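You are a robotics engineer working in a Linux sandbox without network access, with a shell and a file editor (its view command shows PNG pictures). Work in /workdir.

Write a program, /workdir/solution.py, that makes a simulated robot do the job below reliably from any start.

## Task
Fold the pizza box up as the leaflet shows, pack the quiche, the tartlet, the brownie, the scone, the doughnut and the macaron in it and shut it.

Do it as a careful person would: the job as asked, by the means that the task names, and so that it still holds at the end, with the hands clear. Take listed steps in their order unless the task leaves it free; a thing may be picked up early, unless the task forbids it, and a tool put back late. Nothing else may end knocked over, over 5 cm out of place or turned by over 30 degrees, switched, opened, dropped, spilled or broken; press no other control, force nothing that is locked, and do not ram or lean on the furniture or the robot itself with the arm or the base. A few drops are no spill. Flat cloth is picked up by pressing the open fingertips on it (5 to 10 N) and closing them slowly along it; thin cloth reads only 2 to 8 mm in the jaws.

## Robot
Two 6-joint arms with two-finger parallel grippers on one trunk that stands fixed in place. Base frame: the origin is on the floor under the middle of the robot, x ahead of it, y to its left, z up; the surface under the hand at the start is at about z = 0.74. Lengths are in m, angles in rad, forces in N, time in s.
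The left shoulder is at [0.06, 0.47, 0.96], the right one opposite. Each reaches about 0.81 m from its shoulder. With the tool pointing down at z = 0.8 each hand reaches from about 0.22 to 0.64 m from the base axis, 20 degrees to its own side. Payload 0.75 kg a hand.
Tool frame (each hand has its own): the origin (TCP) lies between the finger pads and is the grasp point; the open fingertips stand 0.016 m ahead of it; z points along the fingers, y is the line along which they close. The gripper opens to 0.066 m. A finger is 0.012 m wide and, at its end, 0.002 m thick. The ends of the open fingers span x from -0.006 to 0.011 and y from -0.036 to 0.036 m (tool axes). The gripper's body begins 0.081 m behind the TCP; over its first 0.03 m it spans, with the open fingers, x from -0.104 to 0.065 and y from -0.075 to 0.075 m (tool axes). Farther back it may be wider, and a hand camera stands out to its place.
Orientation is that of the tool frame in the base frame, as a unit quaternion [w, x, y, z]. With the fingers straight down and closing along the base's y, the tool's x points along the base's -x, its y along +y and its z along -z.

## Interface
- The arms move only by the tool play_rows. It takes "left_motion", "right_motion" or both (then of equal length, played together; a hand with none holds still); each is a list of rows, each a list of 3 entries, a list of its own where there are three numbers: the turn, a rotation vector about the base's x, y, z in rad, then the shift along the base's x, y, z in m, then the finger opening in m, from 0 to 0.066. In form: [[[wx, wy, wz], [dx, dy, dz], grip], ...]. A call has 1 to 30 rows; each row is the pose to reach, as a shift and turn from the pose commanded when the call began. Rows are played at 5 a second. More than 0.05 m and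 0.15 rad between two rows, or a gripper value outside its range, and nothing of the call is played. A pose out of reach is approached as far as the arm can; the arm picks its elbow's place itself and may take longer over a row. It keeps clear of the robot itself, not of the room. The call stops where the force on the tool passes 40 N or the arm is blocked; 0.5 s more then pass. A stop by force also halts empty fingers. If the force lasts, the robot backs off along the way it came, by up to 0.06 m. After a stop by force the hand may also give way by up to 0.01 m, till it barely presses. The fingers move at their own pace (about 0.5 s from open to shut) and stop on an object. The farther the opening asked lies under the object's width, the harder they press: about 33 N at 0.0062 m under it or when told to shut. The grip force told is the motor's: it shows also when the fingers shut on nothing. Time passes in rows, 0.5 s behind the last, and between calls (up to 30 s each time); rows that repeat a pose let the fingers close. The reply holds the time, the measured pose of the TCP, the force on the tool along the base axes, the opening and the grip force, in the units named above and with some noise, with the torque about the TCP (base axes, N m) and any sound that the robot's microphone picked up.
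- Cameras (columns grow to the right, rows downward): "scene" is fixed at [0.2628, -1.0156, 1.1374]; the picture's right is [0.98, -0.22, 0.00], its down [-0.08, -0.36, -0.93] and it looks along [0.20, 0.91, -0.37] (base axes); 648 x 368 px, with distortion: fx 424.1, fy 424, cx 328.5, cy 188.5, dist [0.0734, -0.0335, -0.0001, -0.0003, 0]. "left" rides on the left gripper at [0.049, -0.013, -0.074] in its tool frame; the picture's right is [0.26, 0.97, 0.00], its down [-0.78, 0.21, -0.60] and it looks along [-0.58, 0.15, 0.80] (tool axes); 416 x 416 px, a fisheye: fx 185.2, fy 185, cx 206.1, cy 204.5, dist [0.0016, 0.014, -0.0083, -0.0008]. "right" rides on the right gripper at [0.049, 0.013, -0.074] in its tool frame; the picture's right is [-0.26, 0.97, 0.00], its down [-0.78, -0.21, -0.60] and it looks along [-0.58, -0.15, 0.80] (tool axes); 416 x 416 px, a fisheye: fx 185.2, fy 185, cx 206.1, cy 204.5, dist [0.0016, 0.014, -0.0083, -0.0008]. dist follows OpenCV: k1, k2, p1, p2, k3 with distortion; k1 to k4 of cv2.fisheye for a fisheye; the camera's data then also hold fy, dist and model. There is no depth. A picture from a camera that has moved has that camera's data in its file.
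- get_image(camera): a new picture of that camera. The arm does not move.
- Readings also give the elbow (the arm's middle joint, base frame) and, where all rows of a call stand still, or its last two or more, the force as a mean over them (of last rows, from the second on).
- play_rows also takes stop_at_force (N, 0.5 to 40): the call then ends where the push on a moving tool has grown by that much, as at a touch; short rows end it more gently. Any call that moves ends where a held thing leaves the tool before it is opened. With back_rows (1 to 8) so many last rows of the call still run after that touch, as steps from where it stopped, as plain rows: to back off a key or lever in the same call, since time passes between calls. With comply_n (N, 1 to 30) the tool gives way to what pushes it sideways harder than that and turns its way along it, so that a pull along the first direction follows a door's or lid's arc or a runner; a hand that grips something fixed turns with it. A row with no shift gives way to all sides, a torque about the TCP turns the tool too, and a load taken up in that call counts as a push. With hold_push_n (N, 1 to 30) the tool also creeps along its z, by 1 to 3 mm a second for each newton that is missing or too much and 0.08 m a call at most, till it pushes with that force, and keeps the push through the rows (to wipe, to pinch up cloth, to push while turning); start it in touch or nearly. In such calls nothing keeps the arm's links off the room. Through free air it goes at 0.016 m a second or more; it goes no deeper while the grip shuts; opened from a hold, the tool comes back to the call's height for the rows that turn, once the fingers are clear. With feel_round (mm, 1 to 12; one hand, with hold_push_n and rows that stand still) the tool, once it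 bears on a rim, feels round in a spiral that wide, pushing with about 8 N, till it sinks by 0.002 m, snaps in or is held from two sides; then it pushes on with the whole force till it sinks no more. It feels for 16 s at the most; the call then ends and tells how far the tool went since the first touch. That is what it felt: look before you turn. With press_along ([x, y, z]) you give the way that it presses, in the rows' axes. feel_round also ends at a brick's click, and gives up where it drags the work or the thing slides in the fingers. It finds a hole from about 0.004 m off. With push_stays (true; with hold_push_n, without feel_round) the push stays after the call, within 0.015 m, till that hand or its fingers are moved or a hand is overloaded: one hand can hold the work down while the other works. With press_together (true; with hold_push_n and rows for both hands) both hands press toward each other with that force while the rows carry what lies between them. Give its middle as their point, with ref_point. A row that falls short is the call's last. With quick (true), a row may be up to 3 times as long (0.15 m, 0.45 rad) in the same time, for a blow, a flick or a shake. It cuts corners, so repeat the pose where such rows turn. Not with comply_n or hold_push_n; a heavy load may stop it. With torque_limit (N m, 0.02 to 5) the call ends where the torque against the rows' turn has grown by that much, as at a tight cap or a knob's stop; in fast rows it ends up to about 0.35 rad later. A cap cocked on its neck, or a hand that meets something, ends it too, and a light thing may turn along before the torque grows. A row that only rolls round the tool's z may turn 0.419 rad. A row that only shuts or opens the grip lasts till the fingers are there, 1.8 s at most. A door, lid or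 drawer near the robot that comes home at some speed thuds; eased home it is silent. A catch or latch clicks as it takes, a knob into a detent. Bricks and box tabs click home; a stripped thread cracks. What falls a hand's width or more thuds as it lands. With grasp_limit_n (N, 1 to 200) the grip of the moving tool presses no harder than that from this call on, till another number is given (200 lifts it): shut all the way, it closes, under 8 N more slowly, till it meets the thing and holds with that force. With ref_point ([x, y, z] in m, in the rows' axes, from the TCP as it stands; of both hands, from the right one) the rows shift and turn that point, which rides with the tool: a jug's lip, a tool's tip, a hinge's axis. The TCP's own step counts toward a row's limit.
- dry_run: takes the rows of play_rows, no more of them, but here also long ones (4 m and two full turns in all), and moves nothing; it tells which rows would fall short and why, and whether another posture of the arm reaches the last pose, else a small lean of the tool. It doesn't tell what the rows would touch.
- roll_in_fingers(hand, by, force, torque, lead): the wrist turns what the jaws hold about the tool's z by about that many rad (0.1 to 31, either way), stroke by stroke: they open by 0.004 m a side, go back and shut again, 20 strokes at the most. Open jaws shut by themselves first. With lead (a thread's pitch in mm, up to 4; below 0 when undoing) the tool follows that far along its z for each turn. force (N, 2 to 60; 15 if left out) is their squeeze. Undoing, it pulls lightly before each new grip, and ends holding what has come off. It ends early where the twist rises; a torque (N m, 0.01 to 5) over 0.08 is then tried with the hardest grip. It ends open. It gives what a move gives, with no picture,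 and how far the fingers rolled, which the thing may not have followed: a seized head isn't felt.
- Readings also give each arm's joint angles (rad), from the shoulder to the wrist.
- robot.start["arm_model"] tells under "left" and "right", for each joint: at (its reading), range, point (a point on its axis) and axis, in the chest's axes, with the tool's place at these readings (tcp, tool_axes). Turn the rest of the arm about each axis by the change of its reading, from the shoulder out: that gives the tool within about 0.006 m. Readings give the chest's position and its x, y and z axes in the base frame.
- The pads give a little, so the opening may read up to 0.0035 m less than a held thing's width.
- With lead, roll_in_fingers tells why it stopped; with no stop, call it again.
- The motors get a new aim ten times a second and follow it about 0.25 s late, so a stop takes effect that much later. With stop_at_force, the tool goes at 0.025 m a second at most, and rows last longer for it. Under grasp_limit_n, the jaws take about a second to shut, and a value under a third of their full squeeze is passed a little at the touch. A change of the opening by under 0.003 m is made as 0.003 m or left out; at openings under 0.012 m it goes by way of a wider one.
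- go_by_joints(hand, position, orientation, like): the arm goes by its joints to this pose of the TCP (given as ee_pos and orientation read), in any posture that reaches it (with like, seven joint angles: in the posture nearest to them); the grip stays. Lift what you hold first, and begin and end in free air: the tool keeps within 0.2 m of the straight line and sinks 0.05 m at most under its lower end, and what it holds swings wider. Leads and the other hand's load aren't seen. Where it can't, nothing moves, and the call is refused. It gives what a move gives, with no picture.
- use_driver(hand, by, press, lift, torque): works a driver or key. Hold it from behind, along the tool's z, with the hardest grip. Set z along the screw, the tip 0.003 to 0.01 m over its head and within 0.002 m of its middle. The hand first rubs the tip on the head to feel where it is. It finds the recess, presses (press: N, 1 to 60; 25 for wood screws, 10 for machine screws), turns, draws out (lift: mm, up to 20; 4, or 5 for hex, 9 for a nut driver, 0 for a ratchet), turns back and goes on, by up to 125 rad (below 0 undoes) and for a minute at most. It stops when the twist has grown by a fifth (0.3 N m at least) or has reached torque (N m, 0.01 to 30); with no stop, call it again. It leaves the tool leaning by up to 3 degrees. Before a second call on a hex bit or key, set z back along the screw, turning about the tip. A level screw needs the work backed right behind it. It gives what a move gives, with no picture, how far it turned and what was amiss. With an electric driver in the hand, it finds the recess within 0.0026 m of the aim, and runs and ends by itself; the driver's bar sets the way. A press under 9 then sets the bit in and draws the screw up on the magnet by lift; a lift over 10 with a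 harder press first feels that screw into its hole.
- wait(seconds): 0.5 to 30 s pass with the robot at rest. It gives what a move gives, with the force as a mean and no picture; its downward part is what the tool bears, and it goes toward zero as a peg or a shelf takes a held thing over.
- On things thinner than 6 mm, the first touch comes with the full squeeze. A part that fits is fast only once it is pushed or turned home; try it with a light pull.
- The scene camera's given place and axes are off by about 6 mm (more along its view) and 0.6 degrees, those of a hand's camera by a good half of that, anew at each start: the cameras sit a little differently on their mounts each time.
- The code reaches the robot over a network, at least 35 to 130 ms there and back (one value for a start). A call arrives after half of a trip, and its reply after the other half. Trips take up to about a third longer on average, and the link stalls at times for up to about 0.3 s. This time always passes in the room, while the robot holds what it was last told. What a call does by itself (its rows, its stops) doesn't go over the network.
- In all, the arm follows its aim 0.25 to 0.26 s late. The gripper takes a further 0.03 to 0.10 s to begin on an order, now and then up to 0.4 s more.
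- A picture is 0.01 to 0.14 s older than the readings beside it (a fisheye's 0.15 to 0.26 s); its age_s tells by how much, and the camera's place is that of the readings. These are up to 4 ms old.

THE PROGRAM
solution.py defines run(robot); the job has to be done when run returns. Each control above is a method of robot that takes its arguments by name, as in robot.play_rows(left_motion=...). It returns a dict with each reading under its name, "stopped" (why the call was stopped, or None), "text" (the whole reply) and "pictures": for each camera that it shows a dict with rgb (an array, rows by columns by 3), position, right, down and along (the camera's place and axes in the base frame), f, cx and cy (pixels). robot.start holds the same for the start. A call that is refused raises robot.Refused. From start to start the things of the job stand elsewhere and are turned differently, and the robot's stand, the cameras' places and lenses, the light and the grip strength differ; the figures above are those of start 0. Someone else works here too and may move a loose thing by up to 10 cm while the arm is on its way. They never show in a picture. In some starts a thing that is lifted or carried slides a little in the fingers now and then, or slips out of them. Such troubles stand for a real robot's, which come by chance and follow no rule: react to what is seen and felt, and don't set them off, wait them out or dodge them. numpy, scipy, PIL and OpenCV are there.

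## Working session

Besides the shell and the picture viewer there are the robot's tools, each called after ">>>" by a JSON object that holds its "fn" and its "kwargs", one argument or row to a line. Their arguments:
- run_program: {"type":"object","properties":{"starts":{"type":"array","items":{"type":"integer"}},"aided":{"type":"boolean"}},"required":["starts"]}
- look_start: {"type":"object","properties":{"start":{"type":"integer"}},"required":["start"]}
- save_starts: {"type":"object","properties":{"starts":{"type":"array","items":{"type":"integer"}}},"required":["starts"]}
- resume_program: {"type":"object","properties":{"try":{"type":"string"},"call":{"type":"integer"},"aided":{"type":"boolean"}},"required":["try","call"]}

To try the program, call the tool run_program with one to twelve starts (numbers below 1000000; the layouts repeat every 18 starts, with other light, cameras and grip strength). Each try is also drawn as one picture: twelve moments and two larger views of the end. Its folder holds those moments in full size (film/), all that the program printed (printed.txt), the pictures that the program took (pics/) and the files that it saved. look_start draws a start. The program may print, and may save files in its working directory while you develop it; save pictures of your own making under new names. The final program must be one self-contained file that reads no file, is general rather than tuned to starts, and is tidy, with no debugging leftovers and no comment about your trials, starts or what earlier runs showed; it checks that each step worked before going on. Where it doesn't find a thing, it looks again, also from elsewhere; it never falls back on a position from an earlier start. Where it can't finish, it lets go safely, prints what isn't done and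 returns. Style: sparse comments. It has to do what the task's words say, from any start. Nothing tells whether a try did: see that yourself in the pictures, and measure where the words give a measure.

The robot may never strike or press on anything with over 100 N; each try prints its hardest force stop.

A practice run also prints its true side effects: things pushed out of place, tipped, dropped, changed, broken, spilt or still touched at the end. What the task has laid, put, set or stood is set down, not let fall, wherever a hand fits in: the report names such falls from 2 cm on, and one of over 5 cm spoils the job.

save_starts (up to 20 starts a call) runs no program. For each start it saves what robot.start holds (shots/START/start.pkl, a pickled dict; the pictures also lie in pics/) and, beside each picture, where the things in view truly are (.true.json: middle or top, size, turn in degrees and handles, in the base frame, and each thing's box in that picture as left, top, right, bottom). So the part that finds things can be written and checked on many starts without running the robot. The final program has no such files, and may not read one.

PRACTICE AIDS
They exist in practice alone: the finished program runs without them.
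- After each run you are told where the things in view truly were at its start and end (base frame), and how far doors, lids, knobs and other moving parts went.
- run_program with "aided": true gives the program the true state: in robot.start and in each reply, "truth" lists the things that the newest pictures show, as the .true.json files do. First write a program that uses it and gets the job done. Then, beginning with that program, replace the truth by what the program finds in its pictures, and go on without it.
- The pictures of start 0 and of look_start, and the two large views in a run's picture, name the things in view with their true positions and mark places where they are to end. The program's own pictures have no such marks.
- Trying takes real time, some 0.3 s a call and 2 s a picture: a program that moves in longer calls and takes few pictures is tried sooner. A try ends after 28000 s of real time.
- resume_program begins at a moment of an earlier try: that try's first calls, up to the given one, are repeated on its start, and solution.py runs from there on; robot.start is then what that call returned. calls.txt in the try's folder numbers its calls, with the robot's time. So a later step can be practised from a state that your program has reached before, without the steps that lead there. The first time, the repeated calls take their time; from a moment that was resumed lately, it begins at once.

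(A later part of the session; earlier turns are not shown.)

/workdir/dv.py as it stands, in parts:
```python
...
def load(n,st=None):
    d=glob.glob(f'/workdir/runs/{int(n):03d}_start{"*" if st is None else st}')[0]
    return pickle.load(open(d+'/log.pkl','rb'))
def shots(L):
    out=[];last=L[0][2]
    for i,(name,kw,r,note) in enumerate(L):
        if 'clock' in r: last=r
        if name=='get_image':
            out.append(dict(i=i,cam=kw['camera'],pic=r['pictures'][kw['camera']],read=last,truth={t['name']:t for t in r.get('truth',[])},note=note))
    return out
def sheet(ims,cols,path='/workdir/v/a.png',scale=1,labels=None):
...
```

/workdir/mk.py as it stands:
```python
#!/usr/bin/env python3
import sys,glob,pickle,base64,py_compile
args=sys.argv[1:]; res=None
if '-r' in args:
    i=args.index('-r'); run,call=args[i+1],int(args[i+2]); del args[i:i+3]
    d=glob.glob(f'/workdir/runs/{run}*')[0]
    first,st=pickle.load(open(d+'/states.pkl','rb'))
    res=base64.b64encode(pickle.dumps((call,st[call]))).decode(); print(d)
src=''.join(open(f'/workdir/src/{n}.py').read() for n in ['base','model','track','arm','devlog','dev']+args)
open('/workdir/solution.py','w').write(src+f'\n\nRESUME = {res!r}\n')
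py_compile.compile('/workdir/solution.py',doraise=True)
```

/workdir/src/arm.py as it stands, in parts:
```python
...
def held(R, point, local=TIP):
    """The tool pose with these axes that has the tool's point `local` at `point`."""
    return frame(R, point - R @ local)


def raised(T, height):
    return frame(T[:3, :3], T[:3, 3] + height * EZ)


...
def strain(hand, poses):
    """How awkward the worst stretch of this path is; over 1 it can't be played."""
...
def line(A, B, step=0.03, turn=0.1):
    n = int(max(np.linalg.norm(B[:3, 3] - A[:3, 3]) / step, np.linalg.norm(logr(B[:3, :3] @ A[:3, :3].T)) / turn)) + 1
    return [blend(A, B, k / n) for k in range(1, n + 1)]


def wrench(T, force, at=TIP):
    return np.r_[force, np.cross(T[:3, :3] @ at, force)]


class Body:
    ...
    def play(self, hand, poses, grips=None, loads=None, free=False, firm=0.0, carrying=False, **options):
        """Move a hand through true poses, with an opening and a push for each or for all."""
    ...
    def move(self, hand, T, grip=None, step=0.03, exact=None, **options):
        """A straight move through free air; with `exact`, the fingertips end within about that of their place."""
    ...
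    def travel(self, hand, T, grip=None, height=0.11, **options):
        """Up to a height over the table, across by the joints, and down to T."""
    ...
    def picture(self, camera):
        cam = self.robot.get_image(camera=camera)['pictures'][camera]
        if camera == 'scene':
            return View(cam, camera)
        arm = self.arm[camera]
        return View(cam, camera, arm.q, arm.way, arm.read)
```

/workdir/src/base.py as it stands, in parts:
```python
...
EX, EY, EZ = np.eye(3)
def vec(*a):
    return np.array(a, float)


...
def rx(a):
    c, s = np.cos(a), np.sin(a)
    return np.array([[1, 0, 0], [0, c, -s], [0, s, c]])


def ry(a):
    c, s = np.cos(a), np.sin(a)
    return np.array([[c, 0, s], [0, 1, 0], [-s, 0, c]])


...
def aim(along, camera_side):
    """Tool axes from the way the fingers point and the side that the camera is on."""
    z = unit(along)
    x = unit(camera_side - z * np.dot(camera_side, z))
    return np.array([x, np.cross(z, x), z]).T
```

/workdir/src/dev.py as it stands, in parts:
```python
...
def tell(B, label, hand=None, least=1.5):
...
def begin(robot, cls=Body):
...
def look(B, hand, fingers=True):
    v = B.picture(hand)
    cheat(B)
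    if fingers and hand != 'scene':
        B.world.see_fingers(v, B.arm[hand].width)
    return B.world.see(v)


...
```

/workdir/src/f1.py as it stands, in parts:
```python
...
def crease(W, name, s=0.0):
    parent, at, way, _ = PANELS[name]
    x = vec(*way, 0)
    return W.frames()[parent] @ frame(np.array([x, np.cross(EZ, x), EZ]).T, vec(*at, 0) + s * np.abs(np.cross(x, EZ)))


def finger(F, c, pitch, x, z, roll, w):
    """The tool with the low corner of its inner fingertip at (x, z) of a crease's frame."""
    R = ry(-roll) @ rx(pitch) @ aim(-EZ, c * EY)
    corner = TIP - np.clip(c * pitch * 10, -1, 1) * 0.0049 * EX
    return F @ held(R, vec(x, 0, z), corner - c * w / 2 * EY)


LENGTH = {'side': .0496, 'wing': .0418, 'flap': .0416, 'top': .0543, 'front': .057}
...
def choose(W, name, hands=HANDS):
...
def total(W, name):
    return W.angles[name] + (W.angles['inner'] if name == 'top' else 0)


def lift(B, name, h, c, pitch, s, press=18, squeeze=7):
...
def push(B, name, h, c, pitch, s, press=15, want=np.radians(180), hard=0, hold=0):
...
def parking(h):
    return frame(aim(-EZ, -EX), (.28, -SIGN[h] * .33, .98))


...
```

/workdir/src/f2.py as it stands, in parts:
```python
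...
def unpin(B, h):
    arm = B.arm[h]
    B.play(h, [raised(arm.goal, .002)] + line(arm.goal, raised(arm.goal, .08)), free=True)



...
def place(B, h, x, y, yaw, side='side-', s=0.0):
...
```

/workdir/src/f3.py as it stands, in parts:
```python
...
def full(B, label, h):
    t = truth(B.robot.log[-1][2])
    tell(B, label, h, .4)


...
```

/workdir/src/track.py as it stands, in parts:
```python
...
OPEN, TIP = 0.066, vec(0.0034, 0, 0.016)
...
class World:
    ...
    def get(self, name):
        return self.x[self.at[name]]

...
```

>>> {"fn": "resume_program", "kwargs": {
  "try": "031_start15",
  "call": 245,
  "aided": true
}}

```text
start 15: the program ran to its end; ended at 373 s after 17 calls; force stops 0; side effects: none; picture: runs/034_start15/film.png
truly, at the start (base frame, m): pizza box middle [0.385, -0.156, 0.741], turned -178.0 degrees; quiche middle [0.52, 0.246, 0.759], turned 143.0 degrees; pizza box inside top [0.385, -0.158, 0.743], turned -178.0 degrees; tartlet middle [0.454, 0.294, 0.759], turned 143.0 degrees; brownie middle [0.471, 0.18, 0.76], turned 143.0 degrees; scone middle [0.405, 0.229, 0.763], turned 143.0 degrees; doughnut middle [0.422, 0.114, 0.761], turned 143.0 degrees; macaron middle [0.356, 0.163, 0.761], turned 143.0 degrees; pastry board middle [0.438, 0.204, 0.745], turned 143.0 degrees; pizza box right front ear middle [0.26, -0.033, 0.741], turned to -0.0 degrees (shut 90.0, open 0.0); pizza box right side middle [0.263, -0.16, 0.741], turned to 0.0 degrees (shut 90.0, open 0.0); pizza box front wall middle [0.381, -0.03, 0.741], turned to -0.0 degrees (shut 90.0, open 0.0); pizza box inner wall middle [0.379, 0.027, 0.741], turned to 0.0 degrees (shut 90.0, open 0.0); pizza box wall top middle [0.38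, -0.001, 0.741], turned to -0.0 degrees (shut 90.0, open 0.0); pizza box right back ear middle [0.267, -0.286, 0.741], turned to 0.0 degrees (shut 90.0, open 0.0); pizza box left front ear middle [0.503, -0.026, 0.741], turned to -0.0 degrees (shut 90.0, open 0.0)
truly, at the end (base frame, m): pizza box middle [0.384, -0.173, 0.742], turned 175.0 degrees; quiche middle [0.52, 0.246, 0.759], turned 143.0 degrees; pizza box inside top [0.384, -0.175, 0.743], turned 175.0 degrees; tartlet middle [0.454, 0.294, 0.759], turned 143.0 degrees; brownie middle [0.471, 0.18, 0.76], turned 143.0 degrees; scone middle [0.405, 0.229, 0.763], turned 143.0 degrees; doughnut middle [0.422, 0.114, 0.761], turned 143.0 degrees; macaron middle [0.356, 0.163, 0.761], turned 143.0 degrees; pizza box back wall middle [0.374, -0.299, 0.742], turned to -0.0 degrees (shut 90.0, open 0.0); pizza box wall top middle [0.393, -0.075, 0.792], turned to 77.0 degrees (shut 90.0, open 0.0); pizza box left back ear middle [0.445, -0.277, 0.767], turned to 89.7 degrees (shut 90.0, open 0.0); pizza box right back ear middle [0.307, -0.265, 0.767], turned to 89.4 degrees (shut 90.0, open 0.0); pizza box inner wall middle [0.393, -0.079, 0.768], turned to 101.9 degrees (shut 90.0, open 0.0); pizza box front wall middle [0.393, -0.072, 0.767], turned to 89.6 degrees (shut 90.0, open 0.0); pizza box right front ear middle [0.325, -0.069, 0.767], turned to 89.6 degrees (shut 90.0, open 0.0); pizza box left side middle [0.481, -0.181, 0.767], turned to 88.6 degrees (shut 90.0, open 0.0)
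truly, parts that move: pizza box right front ear turns from 90 (shut) to 0 (open) degrees: -0 at the start, -0 to 94.6 on the way, 89.6 at the end; pizza box right side turns from 90 (shut) to 0 (open) degrees: 0 at the start, 0 to 90 on the way, 88.6 at the end; pizza box front wall turns from 90 (shut) to 0 (open) degrees: -0 at the start, -0 to 89.9 on the way, 89.6 at the end; pizza box inner wall turns from 90 (shut) to 0 (open) degrees: 0 at the start, 0 to 110 on the way, 101.9 at the end; pizza box wall top turns from 90 (shut) to 0 (open) degrees: -0 at the start, -0 to 97.5 on the way, 77 at the end; pizza box right back ear turns from 90 (shut) to 0 (open) degrees: 0 at the start, 0 to 89.6 on the way, 89.4 at the end; pizza box left front ear turns from 90 (shut) to 0 (open) degrees: -0 at the start, -0 to 98.2 on the way, 89.6 at the end; pizza box back wall turns from 90 (shut) to 0 (open) degrees: 0.1 at the start, -0.9 to 5.4 on the way, -0 at the end
A[-21.9, 34.4] B[-0.1, 32.3]
246 turn 0.3 A[-28.9, 23.0] B[-0.6, 14.5]: s+=90 fe+=90 fe-=90 be+=90 be-=90 front=88 top=96 inner=49 box(383,-170,741,-3,t0) l off(-15.1,-4.3,-10.3) w29.6 g3 F(3,-7,-0)
247 turn 0.1 A[-32.9, 21.7] B[0.0, 18.6]: s-=90 inner=46 l off(-11.0,-3.3,-6.2) w33.1 g1 F(-1,4,6)
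248 turn -0.12 A[-29.9, 14.5] B[3.1, 17.9]: top=97 inner=55 l off(-10.8,-1.2,-8.5) w33.2 g1 F(0,2,3)
250 close 0.028 A[-30.2, 29.9] B[-3.1, 33.0]: top=96 inner=58 back=5 box(385,-169,751,-3,t5) l off(-13.0,-7.4,6.4) w27.3 g3 F(-4,8,-0)
251 close 0.022 A[-24.6, 23.9] B[-1.2, 26.6]: top=96 inner=64 back=3 box(386,-169,747,-4,t3) l off(-10.7,-6.7,-0.2) w23.5 g7 F(2,-7,0)
252 close 0.016 A[-21.5, 27.3] B[-2.1, 29.4]: s+=89 top=85 inner=79 back=4 l off(-10.3,-8.5,2.6) w19.5 g19 F(2,-6,-0)
253 close 0.008 A[-19.6, 27.3] B[-0.6, 29.4]: top=84 inner=81 l off(-10.3,-8.3,2.4) w19.1 g18 F(3,-7,0)
254 roll -0.06 A[-19.0, 26.7] B[-5.4, 27.4]: s+=88 front=89 top=73 inner=99 back=3 box(385,-173,747,-4,t3) l off(-9.9,-5.8,0.9) w13.6 g21 F(2,-6,-0)
255 roll 0 A[-14.9, 22.7] B[-5.1, 22.8]: front=90 top=70 inner=108 back=2 box(383,-172,745,-5,t2) l off(-12.2,-4.7,-4.0) w9.8 g22 F(2,-6,-0)
256 roll 0.06 A[-12.5, 18.7] B[-3.9, 18.3]: top=71 inner=110 back=-0 box(381,-171,744,-4,t0) l off(-15.3,-4.9,-8.6) w8.6 g23 F(2,-7,-0)
257 roll 0.12 A[-11.6, 17.3] B[-2.5, 16.3]: top=70 inner=110 back=-1 l off(-17.3,-4.6,-10.5) w9.1 g23 F(2,-7,0)
258 roll 0 A[-9.9, 26.2] B[-1.4, 26.3]: top=77 inner=104 back=2 box(382,-170,746,-4,t2) l off(-10.2,-2.6,-0.5) w8.5 g23 F(-2,5,0)
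259 ease: top=77 inner=102 back=-0 box(384,-173,742,-5,t0) l off(4.7,-4.1,9.3) w14.5 g0 F(-1,2,-0)
260 open: l off(3.0,-2.6,6.8) w66.0 g0 F(1,-4,-1)
262 off: l off(3.6,-5.5,14.9) w66.0 g0 F(-1,1,-2)
```

```bash
cd /workdir && python3 - <<'E'
from dv import *
L=load(34)
for i,(n,kw,r,_) in enumerate(L):
    t=r.get('text','')
    ls=[l for l in t.split('\n') if not l.startswith(('left','right','chest','clock','truth'))]
    print(i,n,[l[:150] for l in ls][:4])
S=shots(L); sheet([s['pic']['rgb'] for s in S],1,scale=2)
E
```

```text
0 start []
1 play_rows []
2 play_rows []
3 play_rows []
4 play_rows ['stopped in row 3 (left hand): the held thing left the tool; the commanded pose is now the measured one']
5 play_rows []
6 play_rows []
7 play_rows []
8 play_rows []
9 play_rows []
10 play_rows []
11 play_rows []
12 play_rows []
13 play_rows []
14 play_rows []
15 play_rows []
16 play_rows []
17 get_image ['taken']
```

View /workdir/v/a.png

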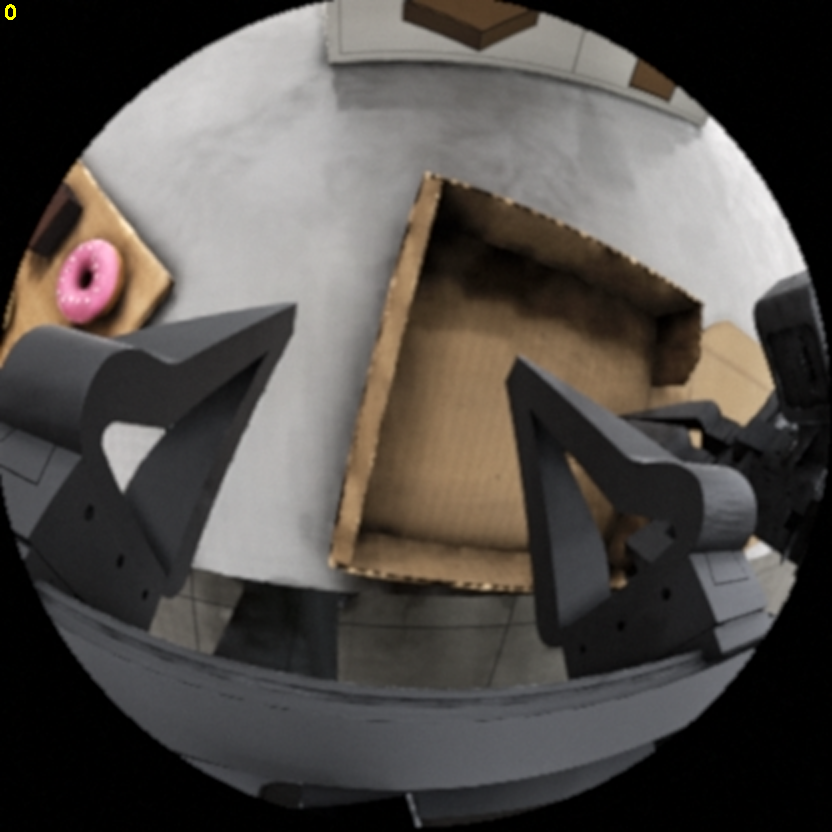

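```bash
cd /workdir && cat > src/e23.py <<'E'


def job(robot):
    B = begin(robot); W = B.world; h = 'left'; arm = B.arm[h]
    def at(z, c, lean, pitch=0, s=0):
        R = ry(pitch) @ rx(lean) @ aim(-EZ, c * EY)
        return W.box @ held(R, vec(s, .096, z), TIP - .0049 * EX * np.clip(R[2, 0] * 8, -1, 1))
    c, lean = min(itertools.product((-1, 1), np.arange(-.6, .61, .1)), key=lambda k: strain(h, [at(.09, *k), at(.05, *k)]) + abs(k[1]))
    print(c, lean)
    B.travel(h, at(.09, c, lean), OPEN); look(B, h)
    B.move(h, at(.06, c, lean), exact=.0015); full(B, 'near', h)
    T = at(.052, c, lean)
    for f in (3, 8, 13, 18, 23, 28):
        B.play(h, [T] * 3, OPEN, wrench(T, -f * EZ)); full(B, f'down {f}', h)
    B.play(h, [raised(arm.goal, .004)] + line(arm.goal, raised(arm.goal, .06)), free=True)
    look(B, h); full(B, 'off', h)
E
./mk.py f1 f2 f3 f4 e23 -r 034 262
```

```text
/workdir/runs/034_start15
```

>>> {"fn": "resume_program", "kwargs": {
  "try": "034_start15",
  "call": 262,
  "aided": true
}}

```text
start 15: the program ran to its end; ended at 389 s after 13 calls; force stops 0; side effects: none; picture: runs/035_start15/film.png
truly, at the start (base frame, m): pizza box middle [0.385, -0.156, 0.741], turned -178.0 degrees; quiche middle [0.52, 0.246, 0.759], turned 143.0 degrees; pizza box inside top [0.385, -0.158, 0.743], turned -178.0 degrees; tartlet middle [0.454, 0.294, 0.759], turned 143.0 degrees; brownie middle [0.471, 0.18, 0.76], turned 143.0 degrees; scone middle [0.405, 0.229, 0.763], turned 143.0 degrees; doughnut middle [0.422, 0.114, 0.761], turned 143.0 degrees; macaron middle [0.356, 0.163, 0.761], turned 143.0 degrees; pastry board middle [0.438, 0.204, 0.745], turned 143.0 degrees; pizza box right front ear middle [0.26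, -0.033, 0.741], turned to -0.0 degrees (shut 90.0, open 0.0); pizza box right side middle [0.263, -0.16, 0.741], turned to 0.0 degrees (shut 90.0, open 0.0); pizza box front wall middle [0.381, -0.03, 0.741], turned to -0.0 degrees (shut 90.0, open 0.0); pizza box inner wall middle [0.379, 0.027, 0.741], turned to 0.0 degrees (shut 90.0, open 0.0); pizza box wall top middle [0.38, -0.001, 0.741], turned to -0.0 degrees (shut 90.0, open 0.0); pizza box right back ear middle [0.267, -0.286, 0.741], turned to 0.0 degrees (shut 90.0, open 0.0); pizza box left front ear middle [0.503, -0.026, 0.741], turned to -0.0 degrees (shut 90.0, open 0.0)
truly, at the end (base frame, m): pizza box middle [0.383, -0.172, 0.742], turned 175.0 degrees; quiche middle [0.52, 0.246, 0.759], turned 143.0 degrees; pizza box inside top [0.383, -0.173, 0.743], turned 175.0 degrees; tartlet middle [0.454, 0.294, 0.759], turned 143.0 degrees; brownie middle [0.471, 0.18, 0.76], turned 143.0 degrees; scone middle [0.405, 0.229, 0.763], turned 143.0 degrees; doughnut middle [0.422, 0.114, 0.761], turned 143.0 degrees; macaron middle [0.356, 0.163, 0.761], turned 143.0 degrees; pizza box back wall middle [0.373, -0.298, 0.742], turned to -0.2 degrees (shut 90.0, open 0.0); pizza box left back ear middle [0.444, -0.275, 0.767], turned to 89.7 degrees (shut 90.0, open 0.0); pizza box wall top middle [0.392, -0.073, 0.792], turned to 80.6 degrees (shut 90.0, open 0.0); pizza box right back ear middle [0.306, -0.264, 0.767], turned to 89.4 degrees (shut 90.0, open 0.0); pizza box inner wall middle [0.391, -0.077, 0.768], turned to 98.5 degrees (shut 90.0, open 0.0); pizza box front wall middle [0.392, -0.07, 0.767], turned to 89.5 degrees (shut 90.0, open 0.0); pizza box left side middle [0.48, -0.18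, 0.767], turned to 88.7 degrees (shut 90.0, open 0.0); pizza box right side middle [0.287, -0.164, 0.767], turned to 88.7 degrees (shut 90.0, open 0.0)
truly, parts that move: pizza box right front ear turns from 90 (shut) to 0 (open) degrees: -0 at the start, -0 to 90.3 on the way, 89.6 at the end; pizza box right side turns from 90 (shut) to 0 (open) degrees: 0 at the start, 0 to 88.7 on the way, 88.7 at the end; pizza box front wall turns from 90 (shut) to 0 (open) degrees: -0 at the start, -0 to 89.9 on the way, 89.5 at the end; pizza box inner wall turns from 90 (shut) to 0 (open) degrees: 0 at the start, 0 to 110 on the way, 98.5 at the end; pizza box wall top turns from 90 (shut) to 0 (open) degrees: -0 at the start, -0 to 97.5 on the way, 80.6 at the end; pizza box right back ear turns from 90 (shut) to 0 (open) degrees: 0 at the start, 0 to 89.6 on the way, 89.4 at the end; pizza box left front ear turns from 90 (shut) to 0 (open) degrees: -0 at the start, -0 to 90.6 on the way, 89.6 at the end; pizza box back wall turns from 90 (shut) to 0 (open) degrees: 0.1 at the start, -0.9 to 5.4 on the way, -0.2 at the end
-1 -0.6
267 near: fe+=90 fe-=90 be+=90 be-=89 front=90 top=77 inner=102 box(384,-173,742,-5,t0) l off(-0.5,-0.9,-0.0) w66.0 g0 F(-1,1,1)
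268 down 3: top=78 inner=101 l off(-0.2,-0.9,1.5) w66.0 g0 F(-0,0,3)
269 down 8: top=79 inner=100 back=-1 l off(-0.3,-0.2,1.2) w66.0 g0 F(0,-0,6)
270 down 13: top=80 inner=99 l off(-0.3,-0.1,1.0) w66.0 g0 F(1,-2,8)
271 down 18: l off(-0.3,-0.3,0.9) w66.0 g0 F(2,-2,14) <heard: click, click> ['click, click']
272 down 23: l off(-0.3,-0.1,0.8) w66.0 g0 F(3,-4,18)
273 down 28: l off(-0.3,0.1,0.8) w66.0 g0 F(3,-4,23)
275 off: s+=89 s-=89 back=-0 l off(-1.0,-1.0,-3.0) w66.0 g0 F(0,1,-2)
```

```bash
cd /workdir && cat > src/e24.py <<'E'


def job(robot):
    B = begin(robot); W = B.world
    B.travel('left', parking('left'))
    unpin(B, 'right')
    for name in ('wing+', 'wing-', 'flap'):
        how = choose(W, name, ['right'])
        for k in range(4):
            if total(W, name) > .55: break
            lift(B, name, *how)
        else:
            continue
        push(B, name, *how)
        push(B, name, *how, hold=10, hard=20 * (name == 'wing+'))
    B.travel('right', parking('right'))
    B.picture('scene')
E
./mk.py f1 f2 f3 f4 e24 -r 035 275
```

```text
/workdir/runs/035_start15
```

>>> {"fn": "resume_program", "kwargs": {
  "try": "035_start15",
  "call": 275,
  "aided": true
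}}

```text
start 15: the program ran to its end; ended at 571 s after 124 calls; force stops 0; side effects: none; picture: runs/036_start15/film.png
truly, at the start (base frame, m): pizza box middle [0.385, -0.156, 0.741], turned -178.0 degrees; quiche middle [0.52, 0.246, 0.759], turned 143.0 degrees; pizza box inside top [0.385, -0.158, 0.743], turned -178.0 degrees; tartlet middle [0.454, 0.294, 0.759], turned 143.0 degrees; brownie middle [0.471, 0.18, 0.76], turned 143.0 degrees; scone middle [0.405, 0.229, 0.763], turned 143.0 degrees; doughnut middle [0.422, 0.114, 0.761], turned 143.0 degrees; macaron middle [0.356, 0.163, 0.761], turned 143.0 degrees; pastry board middle [0.438, 0.204, 0.745], turned 143.0 degrees; pizza box right front ear middle [0.26, -0.033, 0.741], turned to -0.0 degrees (shut 90.0, open 0.0); pizza box right side middle [0.263, -0.16, 0.741], turned to 0.0 degrees (shut 90.0, open 0.0); pizza box front wall middle [0.381, -0.03, 0.741], turned to -0.0 degrees (shut 90.0, open 0.0); pizza box inner wall middle [0.379, 0.027, 0.741], turned to 0.0 degrees (shut 90.0, open 0.0); pizza box wall top middle [0.38, -0.001, 0.741], turned to -0.0 degrees (shut 90.0, open 0.0); pizza box right back ear middle [0.267, -0.286, 0.741], turned to 0.0 degrees (shut 90.0, open 0.0); pizza box left front ear middle [0.503, -0.026, 0.741], turned to -0.0 degrees (shut 90.0, open 0.0)
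truly, at the end (base frame, m): pizza box middle [0.417, -0.129, 0.742], turned 171.0 degrees; quiche middle [0.52, 0.246, 0.759], turned 143.0 degrees; pizza box inside top [0.417, -0.131, 0.743], turned 171.0 degrees; tartlet middle [0.454, 0.294, 0.759], turned 143.0 degrees; brownie middle [0.471, 0.18, 0.76], turned 143.0 degrees; scone middle [0.405, 0.229, 0.763], turned 143.0 degrees; doughnut middle [0.422, 0.114, 0.761], turned 143.0 degrees; macaron middle [0.356, 0.163, 0.761], turned 143.0 degrees; pizza box right lid wing middle [0.27, -0.361, 0.748], turned to 20.4 degrees (shut 90.0, open 0.0); pizza box right back ear middle [0.334, -0.216, 0.767], turned to 89.2 degrees (shut 90.0, open 0.0); pizza box lid middle [0.38, -0.375, 0.741], turned to 0.0 degrees (shut 90.0, open 0.0); pizza box lid flap middle [0.366, -0.465, 0.762], turned to 103.4 degrees (shut 90.0, open 0.0); pizza box back wall middle [0.398, -0.255, 0.742], turned to -0.0 degrees (shut 90.0, open 0.0); pizza box left back ear middle [0.47, -0.237, 0.767], turned to 89.4 degrees (shut 90.0, open 0.0); pizza box right side middle [0.321, -0.115, 0.767], turned to 88.7 degrees (shut 90.0, open 0.0); pastry board middle [0.438, 0.204, 0.745], turned 143.0 degrees
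truly, parts that move: pizza box right front ear turns from 90 (shut) to 0 (open) degrees: -0 at the start, -0 to 89.6 on the way, 89.6 at the end; pizza box right side turns from 90 (shut) to 0 (open) degrees: 0 at the start, 0 to 88.7 on the way, 88.7 at the end; pizza box front wall turns from 90 (shut) to 0 (open) degrees: -0 at the start, -0 to 89.6 on the way, 89.5 at the end; pizza box inner wall turns from 90 (shut) to 0 (open) degrees: 0 at the start, 0 to 101.9 on the way, 98.5 at the end; pizza box wall top turns from 90 (shut) to 0 (open) degrees: -0 at the start, -0 to 80.6 on the way, 80.6 at the end; pizza box right back ear turns from 90 (shut) to 0 (open) degrees: 0 at the start, 0 to 89.4 on the way, 89.2 at the end; pizza box left front ear turns from 90 (shut) to 0 (open) degrees: -0 at the start, -0 to -0 on the way, -0 at the end; pizza box back wall turns from 90 (shut) to 0 (open) degrees: -0 at the start, -3 to -0 on the way, -0 at the end
d: None row 1 (row 1: the arm would meet the robot's body; short by 0.025 m and 0.017 rad)
342 press: r off(0.0,0.0,0.0) w48.1 g0 F(0,-0,2)
stopped: None row 1 (row 1: the arm would meet the robot's body; short by 0.028 m and 0.035 rad)
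343 close: r off(0.0,0.0,0.0) w36.3 g0 F(2,0,1)
stopped: None row 2 (row 2: the arm would meet the robot's body; short by 0.005 m and 0.017 rad)
344 roll: w-=12 box(399,-189,750,-14,t5) r off(0.0,0.0,0.0) w21.8 g6 F(-4,0,8)
347 off 124/208: w-=20 box(401,-187,742,-13,t0)
stopped: None row 1 (row 1: the arm would meet the robot's body; short by 0.019 m and 0.017 rad)
stopped: None row 1 (row 1: the arm would meet the robot's body; short by 0.013 m and 0.017 rad)
350 over: r off(0.0,0.0,0.0) w48.0 g0 F(0,0,0)
stopped: None row 1 (row 1: the arm would meet the robot's body; short by 0.026 m and 0.017 rad)
351 press: r off(0.0,0.0,0.0) w48.0 g0 F(0,1,2)
stopped: None row 1 (row 1: the arm would meet the robot's body; short by 0.029 m and 0.017 rad)
352 close: r off(0.0,0.0,0.0) w30.2 g0 F(-0,-1,1)
stopped: None row 2 (row 2: the arm would meet the robot's body; short by 0.005 m and 0.0 rad)
353 roll: w-=12 box(403,-183,760,-12,t11) r off(0.0,0.0,0.0) w12.2 g0 F(-2,-0,5)
356 off 135/247: w-=20 box(407,-176,742,-9,t0)
choose flap (np.float64(0.2801928603391388), 'right', -1, -0.15, 0)
361 over: r off(-1.2,-0.1,0.1) w51.0 g0 F(-2,2,1)
362 press: r off(-0.4,-1.2,0.8) w51.2 g0 F(-4,-0,22)
363 close: r off(-0.4,-0.7,1.2) w42.7 g6 F(-3,-2,20)
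364 roll: flap=55 r off(-0.8,-1.9,0.7) w39.7 g8 F(-3,1,18)
367 off 22/23: flap=24 box(412,-153,741,-9,t0)
370 over: r off(-0.2,0.4,-0.8) w47.9 g0 F(-2,0,0)
371 press: r off(0.7,0.8,0.7) w48.0 g1 F(-1,1,24)
372 close: r off(0.6,0.5,1.1) w38.9 g6 F(-0,0,13)
373 roll: flap=81 r off(1.7,-1.5,1.0) w33.4 g6 F(1,-1,17)
376 off 22/22: flap=39 box(417,-132,742,-9,t0)
381 press a=0.027 end=160: r off(-0.0,0.5,1.6) w65.6 g0 F(-3,-1,22)
382 slide 79: flap=75 r off(-1.3,0.4,0.7) w47.2 g0 F(-4,1,18)
383 slide 120: flap=118 r off(-1.5,0.8,0.8) w29.6 g0 F(-3,0,16)
384 slide 160: flap=156 r off(-1.0,-1.9,0.7) w10.2 g0 F(-2,-2,15)
386 off 30/37: flap=84
389 press a=0.046 end=180: r off(0.3,-0.4,1.4) w65.7 g0 F(-3,-2,20)
390 slide 115: flap=105 r off(-1.3,-1.7,0.6) w44.1 g0 F(-3,-2,18)
391 slide 148: flap=144 r off(-1.4,-1.1,0.8) w27.4 g0 F(-3,-1,17)
392 slide 180: flap=172 r off(-0.8,-6.5,2.6) w5.4 g6 F(-3,-4,21)
393 held 10: r off(-0.7,-6.3,2.5) w5.5 g7 F(-4,-5,21)
395 off 23/24: flap=103 box(417,-129,742,-9,t0)
```

```bash
cd /workdir && head -c 3800 runs/036*/printed.txt | cut -c1-170
```

```text
choose wing+ (np.float64(0.9358658889209148), 'right', -1, -0.45, 0.02)
283 over: s+=89 s-=89 be+=90 be-=89 box(383,-172,742,-5,t0) r off(0.6,0.9,-0.3) w51.2 g0 F(-1,0,1)
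284 press: r off(0.4,-0.1,2.6) w51.8 g2 F(-5,-1,21)
285 close: r off(1.7,0.6,2.0) w44.2 g6 F(5,0,13)
286 roll: box(385,-174,742,-5,t0) r off(-6.4,1.8,-4.7) w0.0 g2 F(-2,2,21)
289 off 81/92:
292 over: r off(-0.1,-0.3,0.5) w51.0 g0 F(0,-0,0)
293 press: r off(-1.7,-1.8,0.9) w51.4 g1 F(-7,-1,21)
294 close: r off(3.0,-2.3,0.3) w47.3 g7 F(6,0,9)
295 roll: r off(-5.5,0.4,-5.7) w0.0 g18 F(0,1,19)
298 off 84/97:
301 over: r off(-1.1,-0.5,0.2) w51.7 g0 F(1,1,1)
302 press: r off(-2.7,-1.5,0.9) w52.0 g0 F(-8,-1,22)
303 close: box(387,-174,742,-4,t0) r off(2.0,-2.0,0.7) w47.9 g6 F(4,-1,9)
304 roll: box(389,-174,742,-4,t0) r off(-5.5,0.4,-5.8) w0.0 g0 F(2,1,14)
307 off 84/94:
310 over: r off(-0.6,0.4,-0.2) w50.7 g0 F(-0,1,0)
311 press: r off(-2.3,-1.2,0.5) w51.4 g2 F(-4,-1,20)
312 close: r off(2.4,-1.9,0.1) w47.6 g7 F(5,-0,10)
313 roll: r off(-6.1,1.0,-6.0) w0.0 g0 F(-2,1,17)
316 off 84/88:
choose wing- (np.float64(0.654398363581261), 'right', 1, 0, 0.02)
322 over: r off(0.1,-0.5,0.9) w51.2 g0 F(1,0,0)
stopped: None row 4 (row 4: the arm would meet the robot's body; short by 0.005 m and 0.017 rad)
323 press: r off(0.0,0.0,0.0) w51.2 g0 F(1,-1,6)
324 close: r off(-1.4,-0.5,0.0) w45.9 g6 F(-6,-0,32)
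325 roll: w-=59 r off(0.8,0.3,0.2) w42.1 g6 F(3,0,24)
328 off 12/242: w-=27 back=-3 lid=-4 box(375,-174,868,-4,t51)
stopped: None row 1 (row 1: the arm would meet the robot's body; short by 0.005 m and 0.017 rad)
332 over: w-=15 back=0 lid=-1 box(392,-191,749,-15,t4) r off(0.0,0.0,0.0) w48.3 g0 F(-1,-0,3)
stopped: None row 1 (row 1: the arm would meet the robot's body; short by 0.009 m and 0.017 rad)
333 press: r off(0.0,0.0,0.0) w48.3 g0 F(-1,-1,3)
stopped: None row 1 (row 1: the arm would meet the robot's body; short by 0.012 m and 0.017 rad)
334 close: box(395,-190,744,-15,t1) r off(0.0,0.0,0.0) w28.2 g0 F(-2,-0,3)
stopped: None row 1 (row 1: the arm would meet the robot's body; short by 0.011 m and 0.087 rad)
335 roll: box(395,-189,741,-15,t0) r off(0.0,0.0,0.0) w16.6 g0 F(-1,-2,3)
338 off 112/182: w-=20 box(397,-189,742,-14,t0)
stopped: None row 1 (row 1: the arm would meet the robot's body; short by 0.016 m and 0.035 rad)
stopped: None row 1 (row 1: the arm would meet the robot's body; short by 0.022 m and 0.017 rad)
341 over: r off(0.0,0.0,0.0) w48.1 g0 F(0,0,1)
stopped: None row 1 (row 1: the arm would meet the robot's body; short by 0.025 m and 0.017 rad)
342 press: r off(0.0,0.0,0.0) w48.1 g0 F(0,-0,2)
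stopped: None row 1 (row 1: the arm would meet the robot's body; short by 0.028 m and 0.035 rad)
343 close: r off(0.0,0.0,0.0) w36.3 g0 F(2,0,1)
stopped: None row 2 (row 2: the arm would meet the robot's body; short by 0.005 m and 0.017 rad)
344 roll: w-=12 box(399,-189,750,-14,t5) r off(0.0,0.0,0.0) w21.8 g6 F(-4,0,8)
347 off 124/208: w-=20 box(401,-187,742,-13,t0)
stopped: None row 1 (row 1: the arm would meet the robot's body; short by 0.019 m and 0.017 rad)
stopped: None row 1 (row 1: the arm would meet the robot's body; short by 0.013 m and 0.017 rad)
350 over: r off(0.0,0.0,0.0) w48.0 g0 F(0,0,0)
stopped: None row 1 (row 1: the arm would meet the robot's body; short by 0.026 m and 0.017 rad)
351 press: r off(0.0,0.0,0.0) w48.0 g0 F(0,1,2)
stopped: None row 1 (row 1: the arm would meet the robot's body; short by 0.029 m and 0.017 rad)
352 close: r off(0.0,0.0,0.0) w30.2 g0 F(-0,-1,1)
stopped: None row 2 (row 2: the arm would meet the robot's body; short by 0.005 m and 0.0 rad)
353 roll: w-=12 box(403,-183,760,-12,t11) r off(0.0,0.0,0.0) w12.2 g0 F(-2,-0,5)
356 off 135/247: w-=20 box(407,-176,742,-9,t0)
choose flap (np.float64(0.2801928603391388), 'right', -1, -0.15, 0)
3
```

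View /workdir/runs/036_start15/film.png

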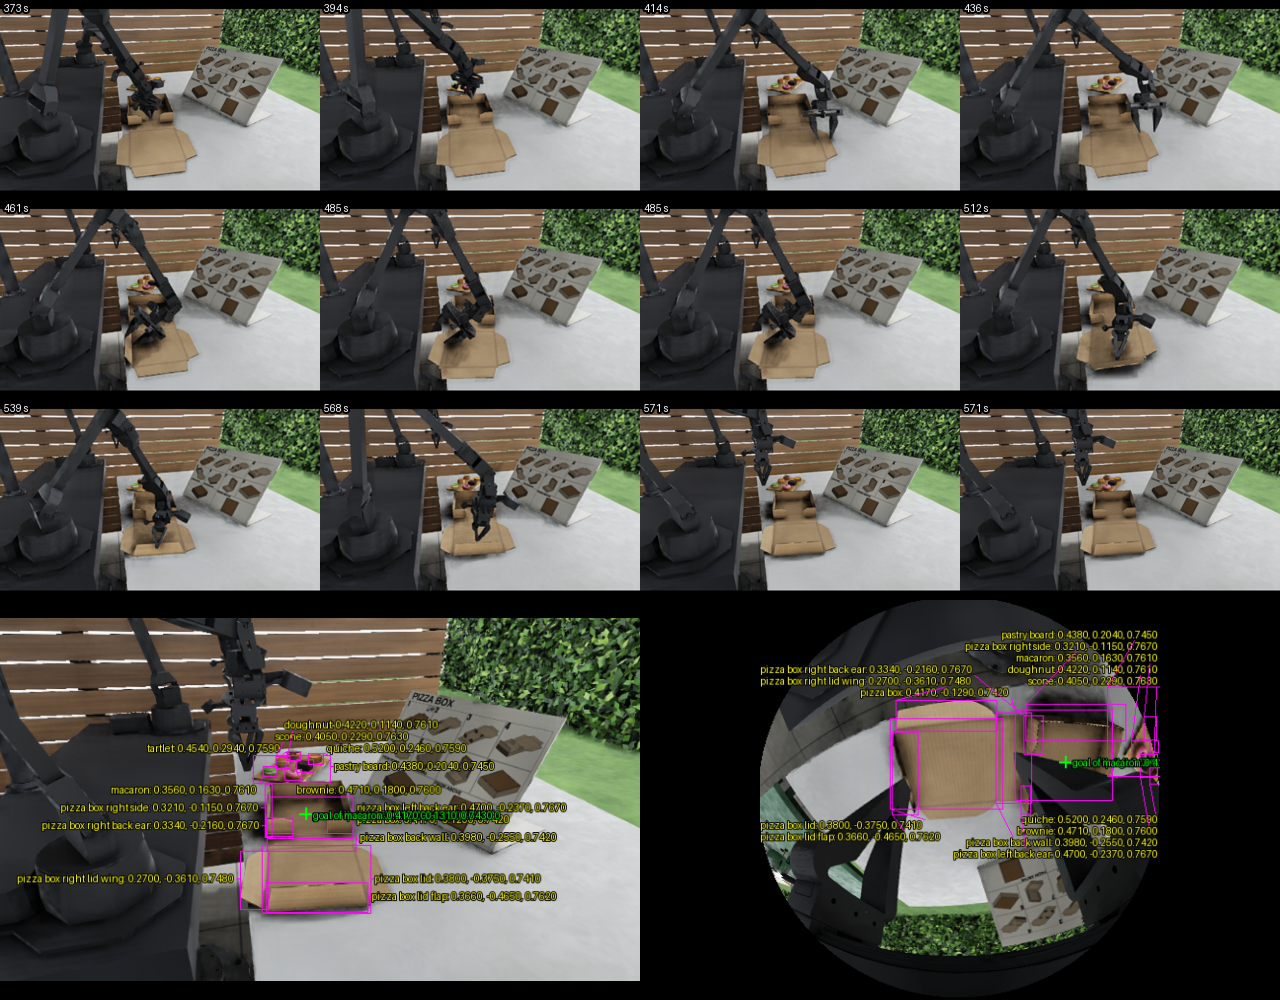

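```bash
cd /workdir && python3 - <<'E'
from dv import *
L=load(36); S=shots(L)
S=[s for s in S if s['i']+275 in (328,367,376)]
sheet([s['pic']['rgb'] for s in S],3,scale=1.2,labels=[s['i']+275 for s in S])
for i in list(range(324,329))+list(range(363,368))+list(range(373,377)):
    n,kw,r,_=L[i-275]
    t={a['name']:a for a in r.get('truth',[])}
    print(i,n,r.get('right_ee_pos'),r.get('right_grip_width'),r.get('right_wrist_force'),t.get('pizza box',{}).get('centre'),t.get('pizza box lid',{}).get('centre'),t.get('pizza box lid flap',{}).get('now'))
E
```

```text
324 play_rows [0.2602, -0.3941, 0.7574] 0.0459 [-6.3, -0.2, 31.7] [0.388, -0.173, 0.742] [0.369, -0.42, 0.741] 0.3
325 play_rows [0.2846, -0.3919, 0.7708] 0.0421 [2.6, 0.3, 24.3] [0.388, -0.173, 0.742] [0.37, -0.42, 0.741] 0.3
326 play_rows [0.2775, -0.3932, 0.785] 0.0623 [2.7, 0.3, -1.6] [0.387, -0.175, 0.744] [0.369, -0.423, 0.747] 0.3
327 play_rows [0.2545, -0.392, 0.8275] 0.066 [2.1, 0.6, -2.2] [0.376, -0.174, 0.867] [0.344, -0.419, 0.878] 0.3
328 get_image None None None [0.375, -0.174, 0.868] [0.343, -0.419, 0.878] 0.3
363 play_rows [0.3545, -0.537, 0.7579] 0.0427 [-2.7, -1.9, 19.5] [0.407, -0.176, 0.742] [0.368, -0.421, 0.741] 0.7
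364 play_rows [0.3527, -0.5164, 0.7679] 0.0397 [-3.2, 0.7, 18.0] [0.408, -0.175, 0.742] [0.368, -0.42, 0.741] 55.1
365 play_rows [0.3512, -0.5184, 0.7852] 0.0617 [1.2, 0.2, -2.6] [0.404, -0.17, 0.75] [0.367, -0.415, 0.75] 24.1
366 play_rows [0.3529, -0.5425, 0.8292] 0.0657 [0.0, 0.3, -1.8] [0.412, -0.153, 0.741] [0.375, -0.398, 0.741] 24.0
367 get_image None None None [0.412, -0.153, 0.741] [0.375, -0.398, 0.741] 24.0
373 play_rows [0.3614, -0.4929, 0.7666] 0.0334 [0.6, -1.4, 16.9] [0.412, -0.153, 0.742] [0.375, -0.399, 0.741] 81.4
374 play_rows [0.3577, -0.4961, 0.7856] 0.0621 [1.6, 0.7, -1.4] [0.409, -0.15, 0.75] [0.372, -0.396, 0.75] 39.4
375 play_rows [0.3588, -0.5207, 0.8276] 0.066 [1.8, -0.4, -1.0] [0.417, -0.132, 0.742] [0.379, -0.378, 0.741] 39.1
376 get_image None None None [0.417, -0.132, 0.742] [0.379, -0.378, 0.741] 39.1
```

View /workdir/v/a.png

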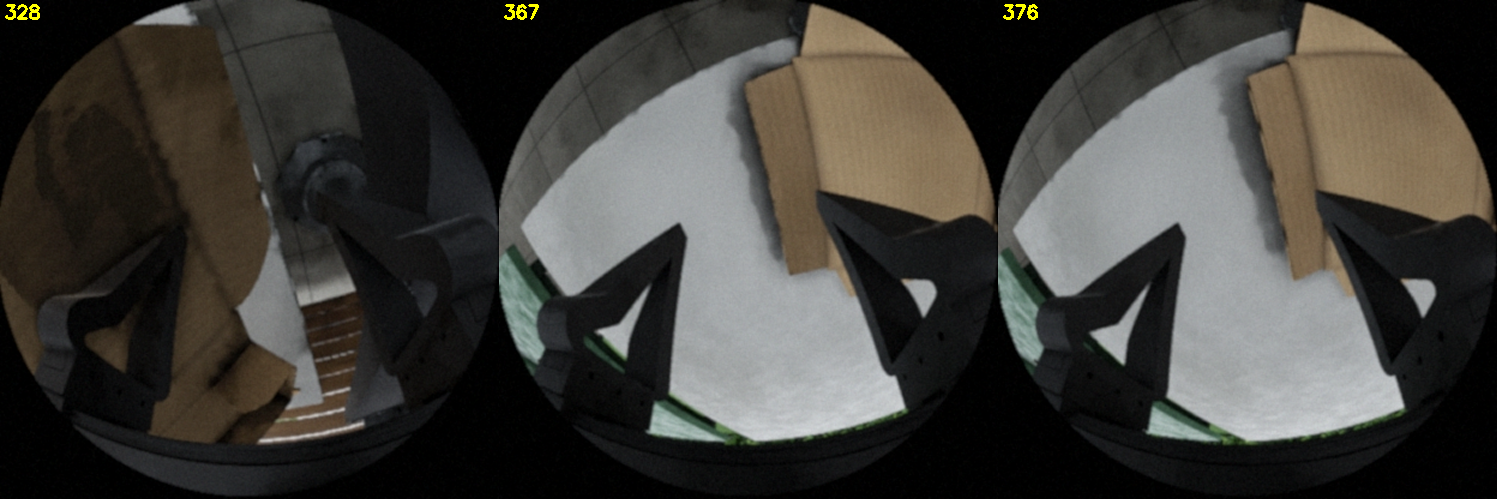

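```bash
cd /workdir && cat > src/f5.py <<'E'


def lift(B, name, h, c, pitch, s, press=12, squeeze=7):
    W, arm, L = B.world, B.arm[h], LENGTH[name.strip('+-')]
    t0 = total(W, name)
    a, low, top = min(.009, .059 - L * np.cos(t0)), -.08 * (t0 < .1), .92
    F = crease(W, name, s)
    def span(roll): return a * np.cos(roll) + np.sqrt(L * L - (a * np.sin(roll))**2)
    w = a + L * np.cos(t0); w0 = min(OPEN, w + .006)
    def at(x, z, roll, w): return finger(F, c, pitch, x, z, roll, w)
    def down(T, w, f=press): return wrench(T, -f * EZ, TIP - c * w / 2 * EY)
    B.travel(h, at(-a, .03, low, w0), w0, .09); look(B, h)
    F = crease(W, name, s)
    B.move(h, at(-a, .008, low, w0), exact=.0015); tell(B, 'over', h)
    T = at(-a, .0015, low, w0)
    B.play(h, [T] * 4, loads=[down(T, w0, f) for f in np.linspace(1, press, 4)]); tell(B, 'press', h)
    rolls = np.r_[low, low, low, np.linspace(low, .05, 12)] if low else np.zeros(6)
    P = [at(-a, .0015, r, x) for r, x in zip(rolls, np.interp(range(len(rolls)), [0, 5], [w0, w]))]
    B.play(h, P, 0.0, [down(T, w) for T in P], grasp_limit_n=squeeze); tell(B, f'close (w{w * 1e3:.0f})', h)
    if arm.width > w - .008:
        P = [at(-a, .0015, r, w + span(r) - span(0)) for r in np.linspace(rolls[-1], top, 14)[1:]]
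        B.play(h, P, 0.0, [down(T, w) for T in P]); tell(B, 'roll', h)
    roll = top if arm.width > w - .012 else .3
    ws = np.linspace(arm.width + .004, min(OPEN, arm.width + .016), 4)
    P = [at(-a, .0015, roll, x) for x in ws]
    B.play(h, P + [at(-a, z, roll, ws[-1]) for z in (.003, .008)], np.r_[ws, ws[-1], ws[-1]], [down(T, w, f) for T, f in zip(P, (8, 6, 4, 2))] + [np.zeros(6)] * 2); tell(B, 'let go', h)
    B.play(h, line(arm.goal, at(-a - .012, .03, roll, OPEN)) + line(at(-a - .012, .03, roll, OPEN), at(-a - .004, .07, 0, OPEN)), OPEN, free=True)
    n = look(B, h); tell(B, f'off {n[0]}/{n[1]}')
E
cat > src/e24.py <<'E'


def job(robot):
    B = begin(robot); W = B.world
    B.travel('left', parking('left'))
    unpin(B, 'right')
    place(B, 'right', .43, -.13, 0, 'side-')
    for name in ('wing+', 'wing-', 'flap'):
        how = choose(W, name, ['right'])
        for k in range(4):
            if total(W, name) > .55: break
            lift(B, name, *how)
        else:
            continue
        push(B, name, *how, press=11, want=2.2)
        push(B, name, *how, press=11, want=np.radians(165 if name[0] == 'w' else 175))
    B.travel('right', parking('right'))
    B.picture('scene')
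E
./mk.py f1 f2 f3 f4 f5 e24 -r 035 275
```

```text
/workdir/runs/035_start15
```

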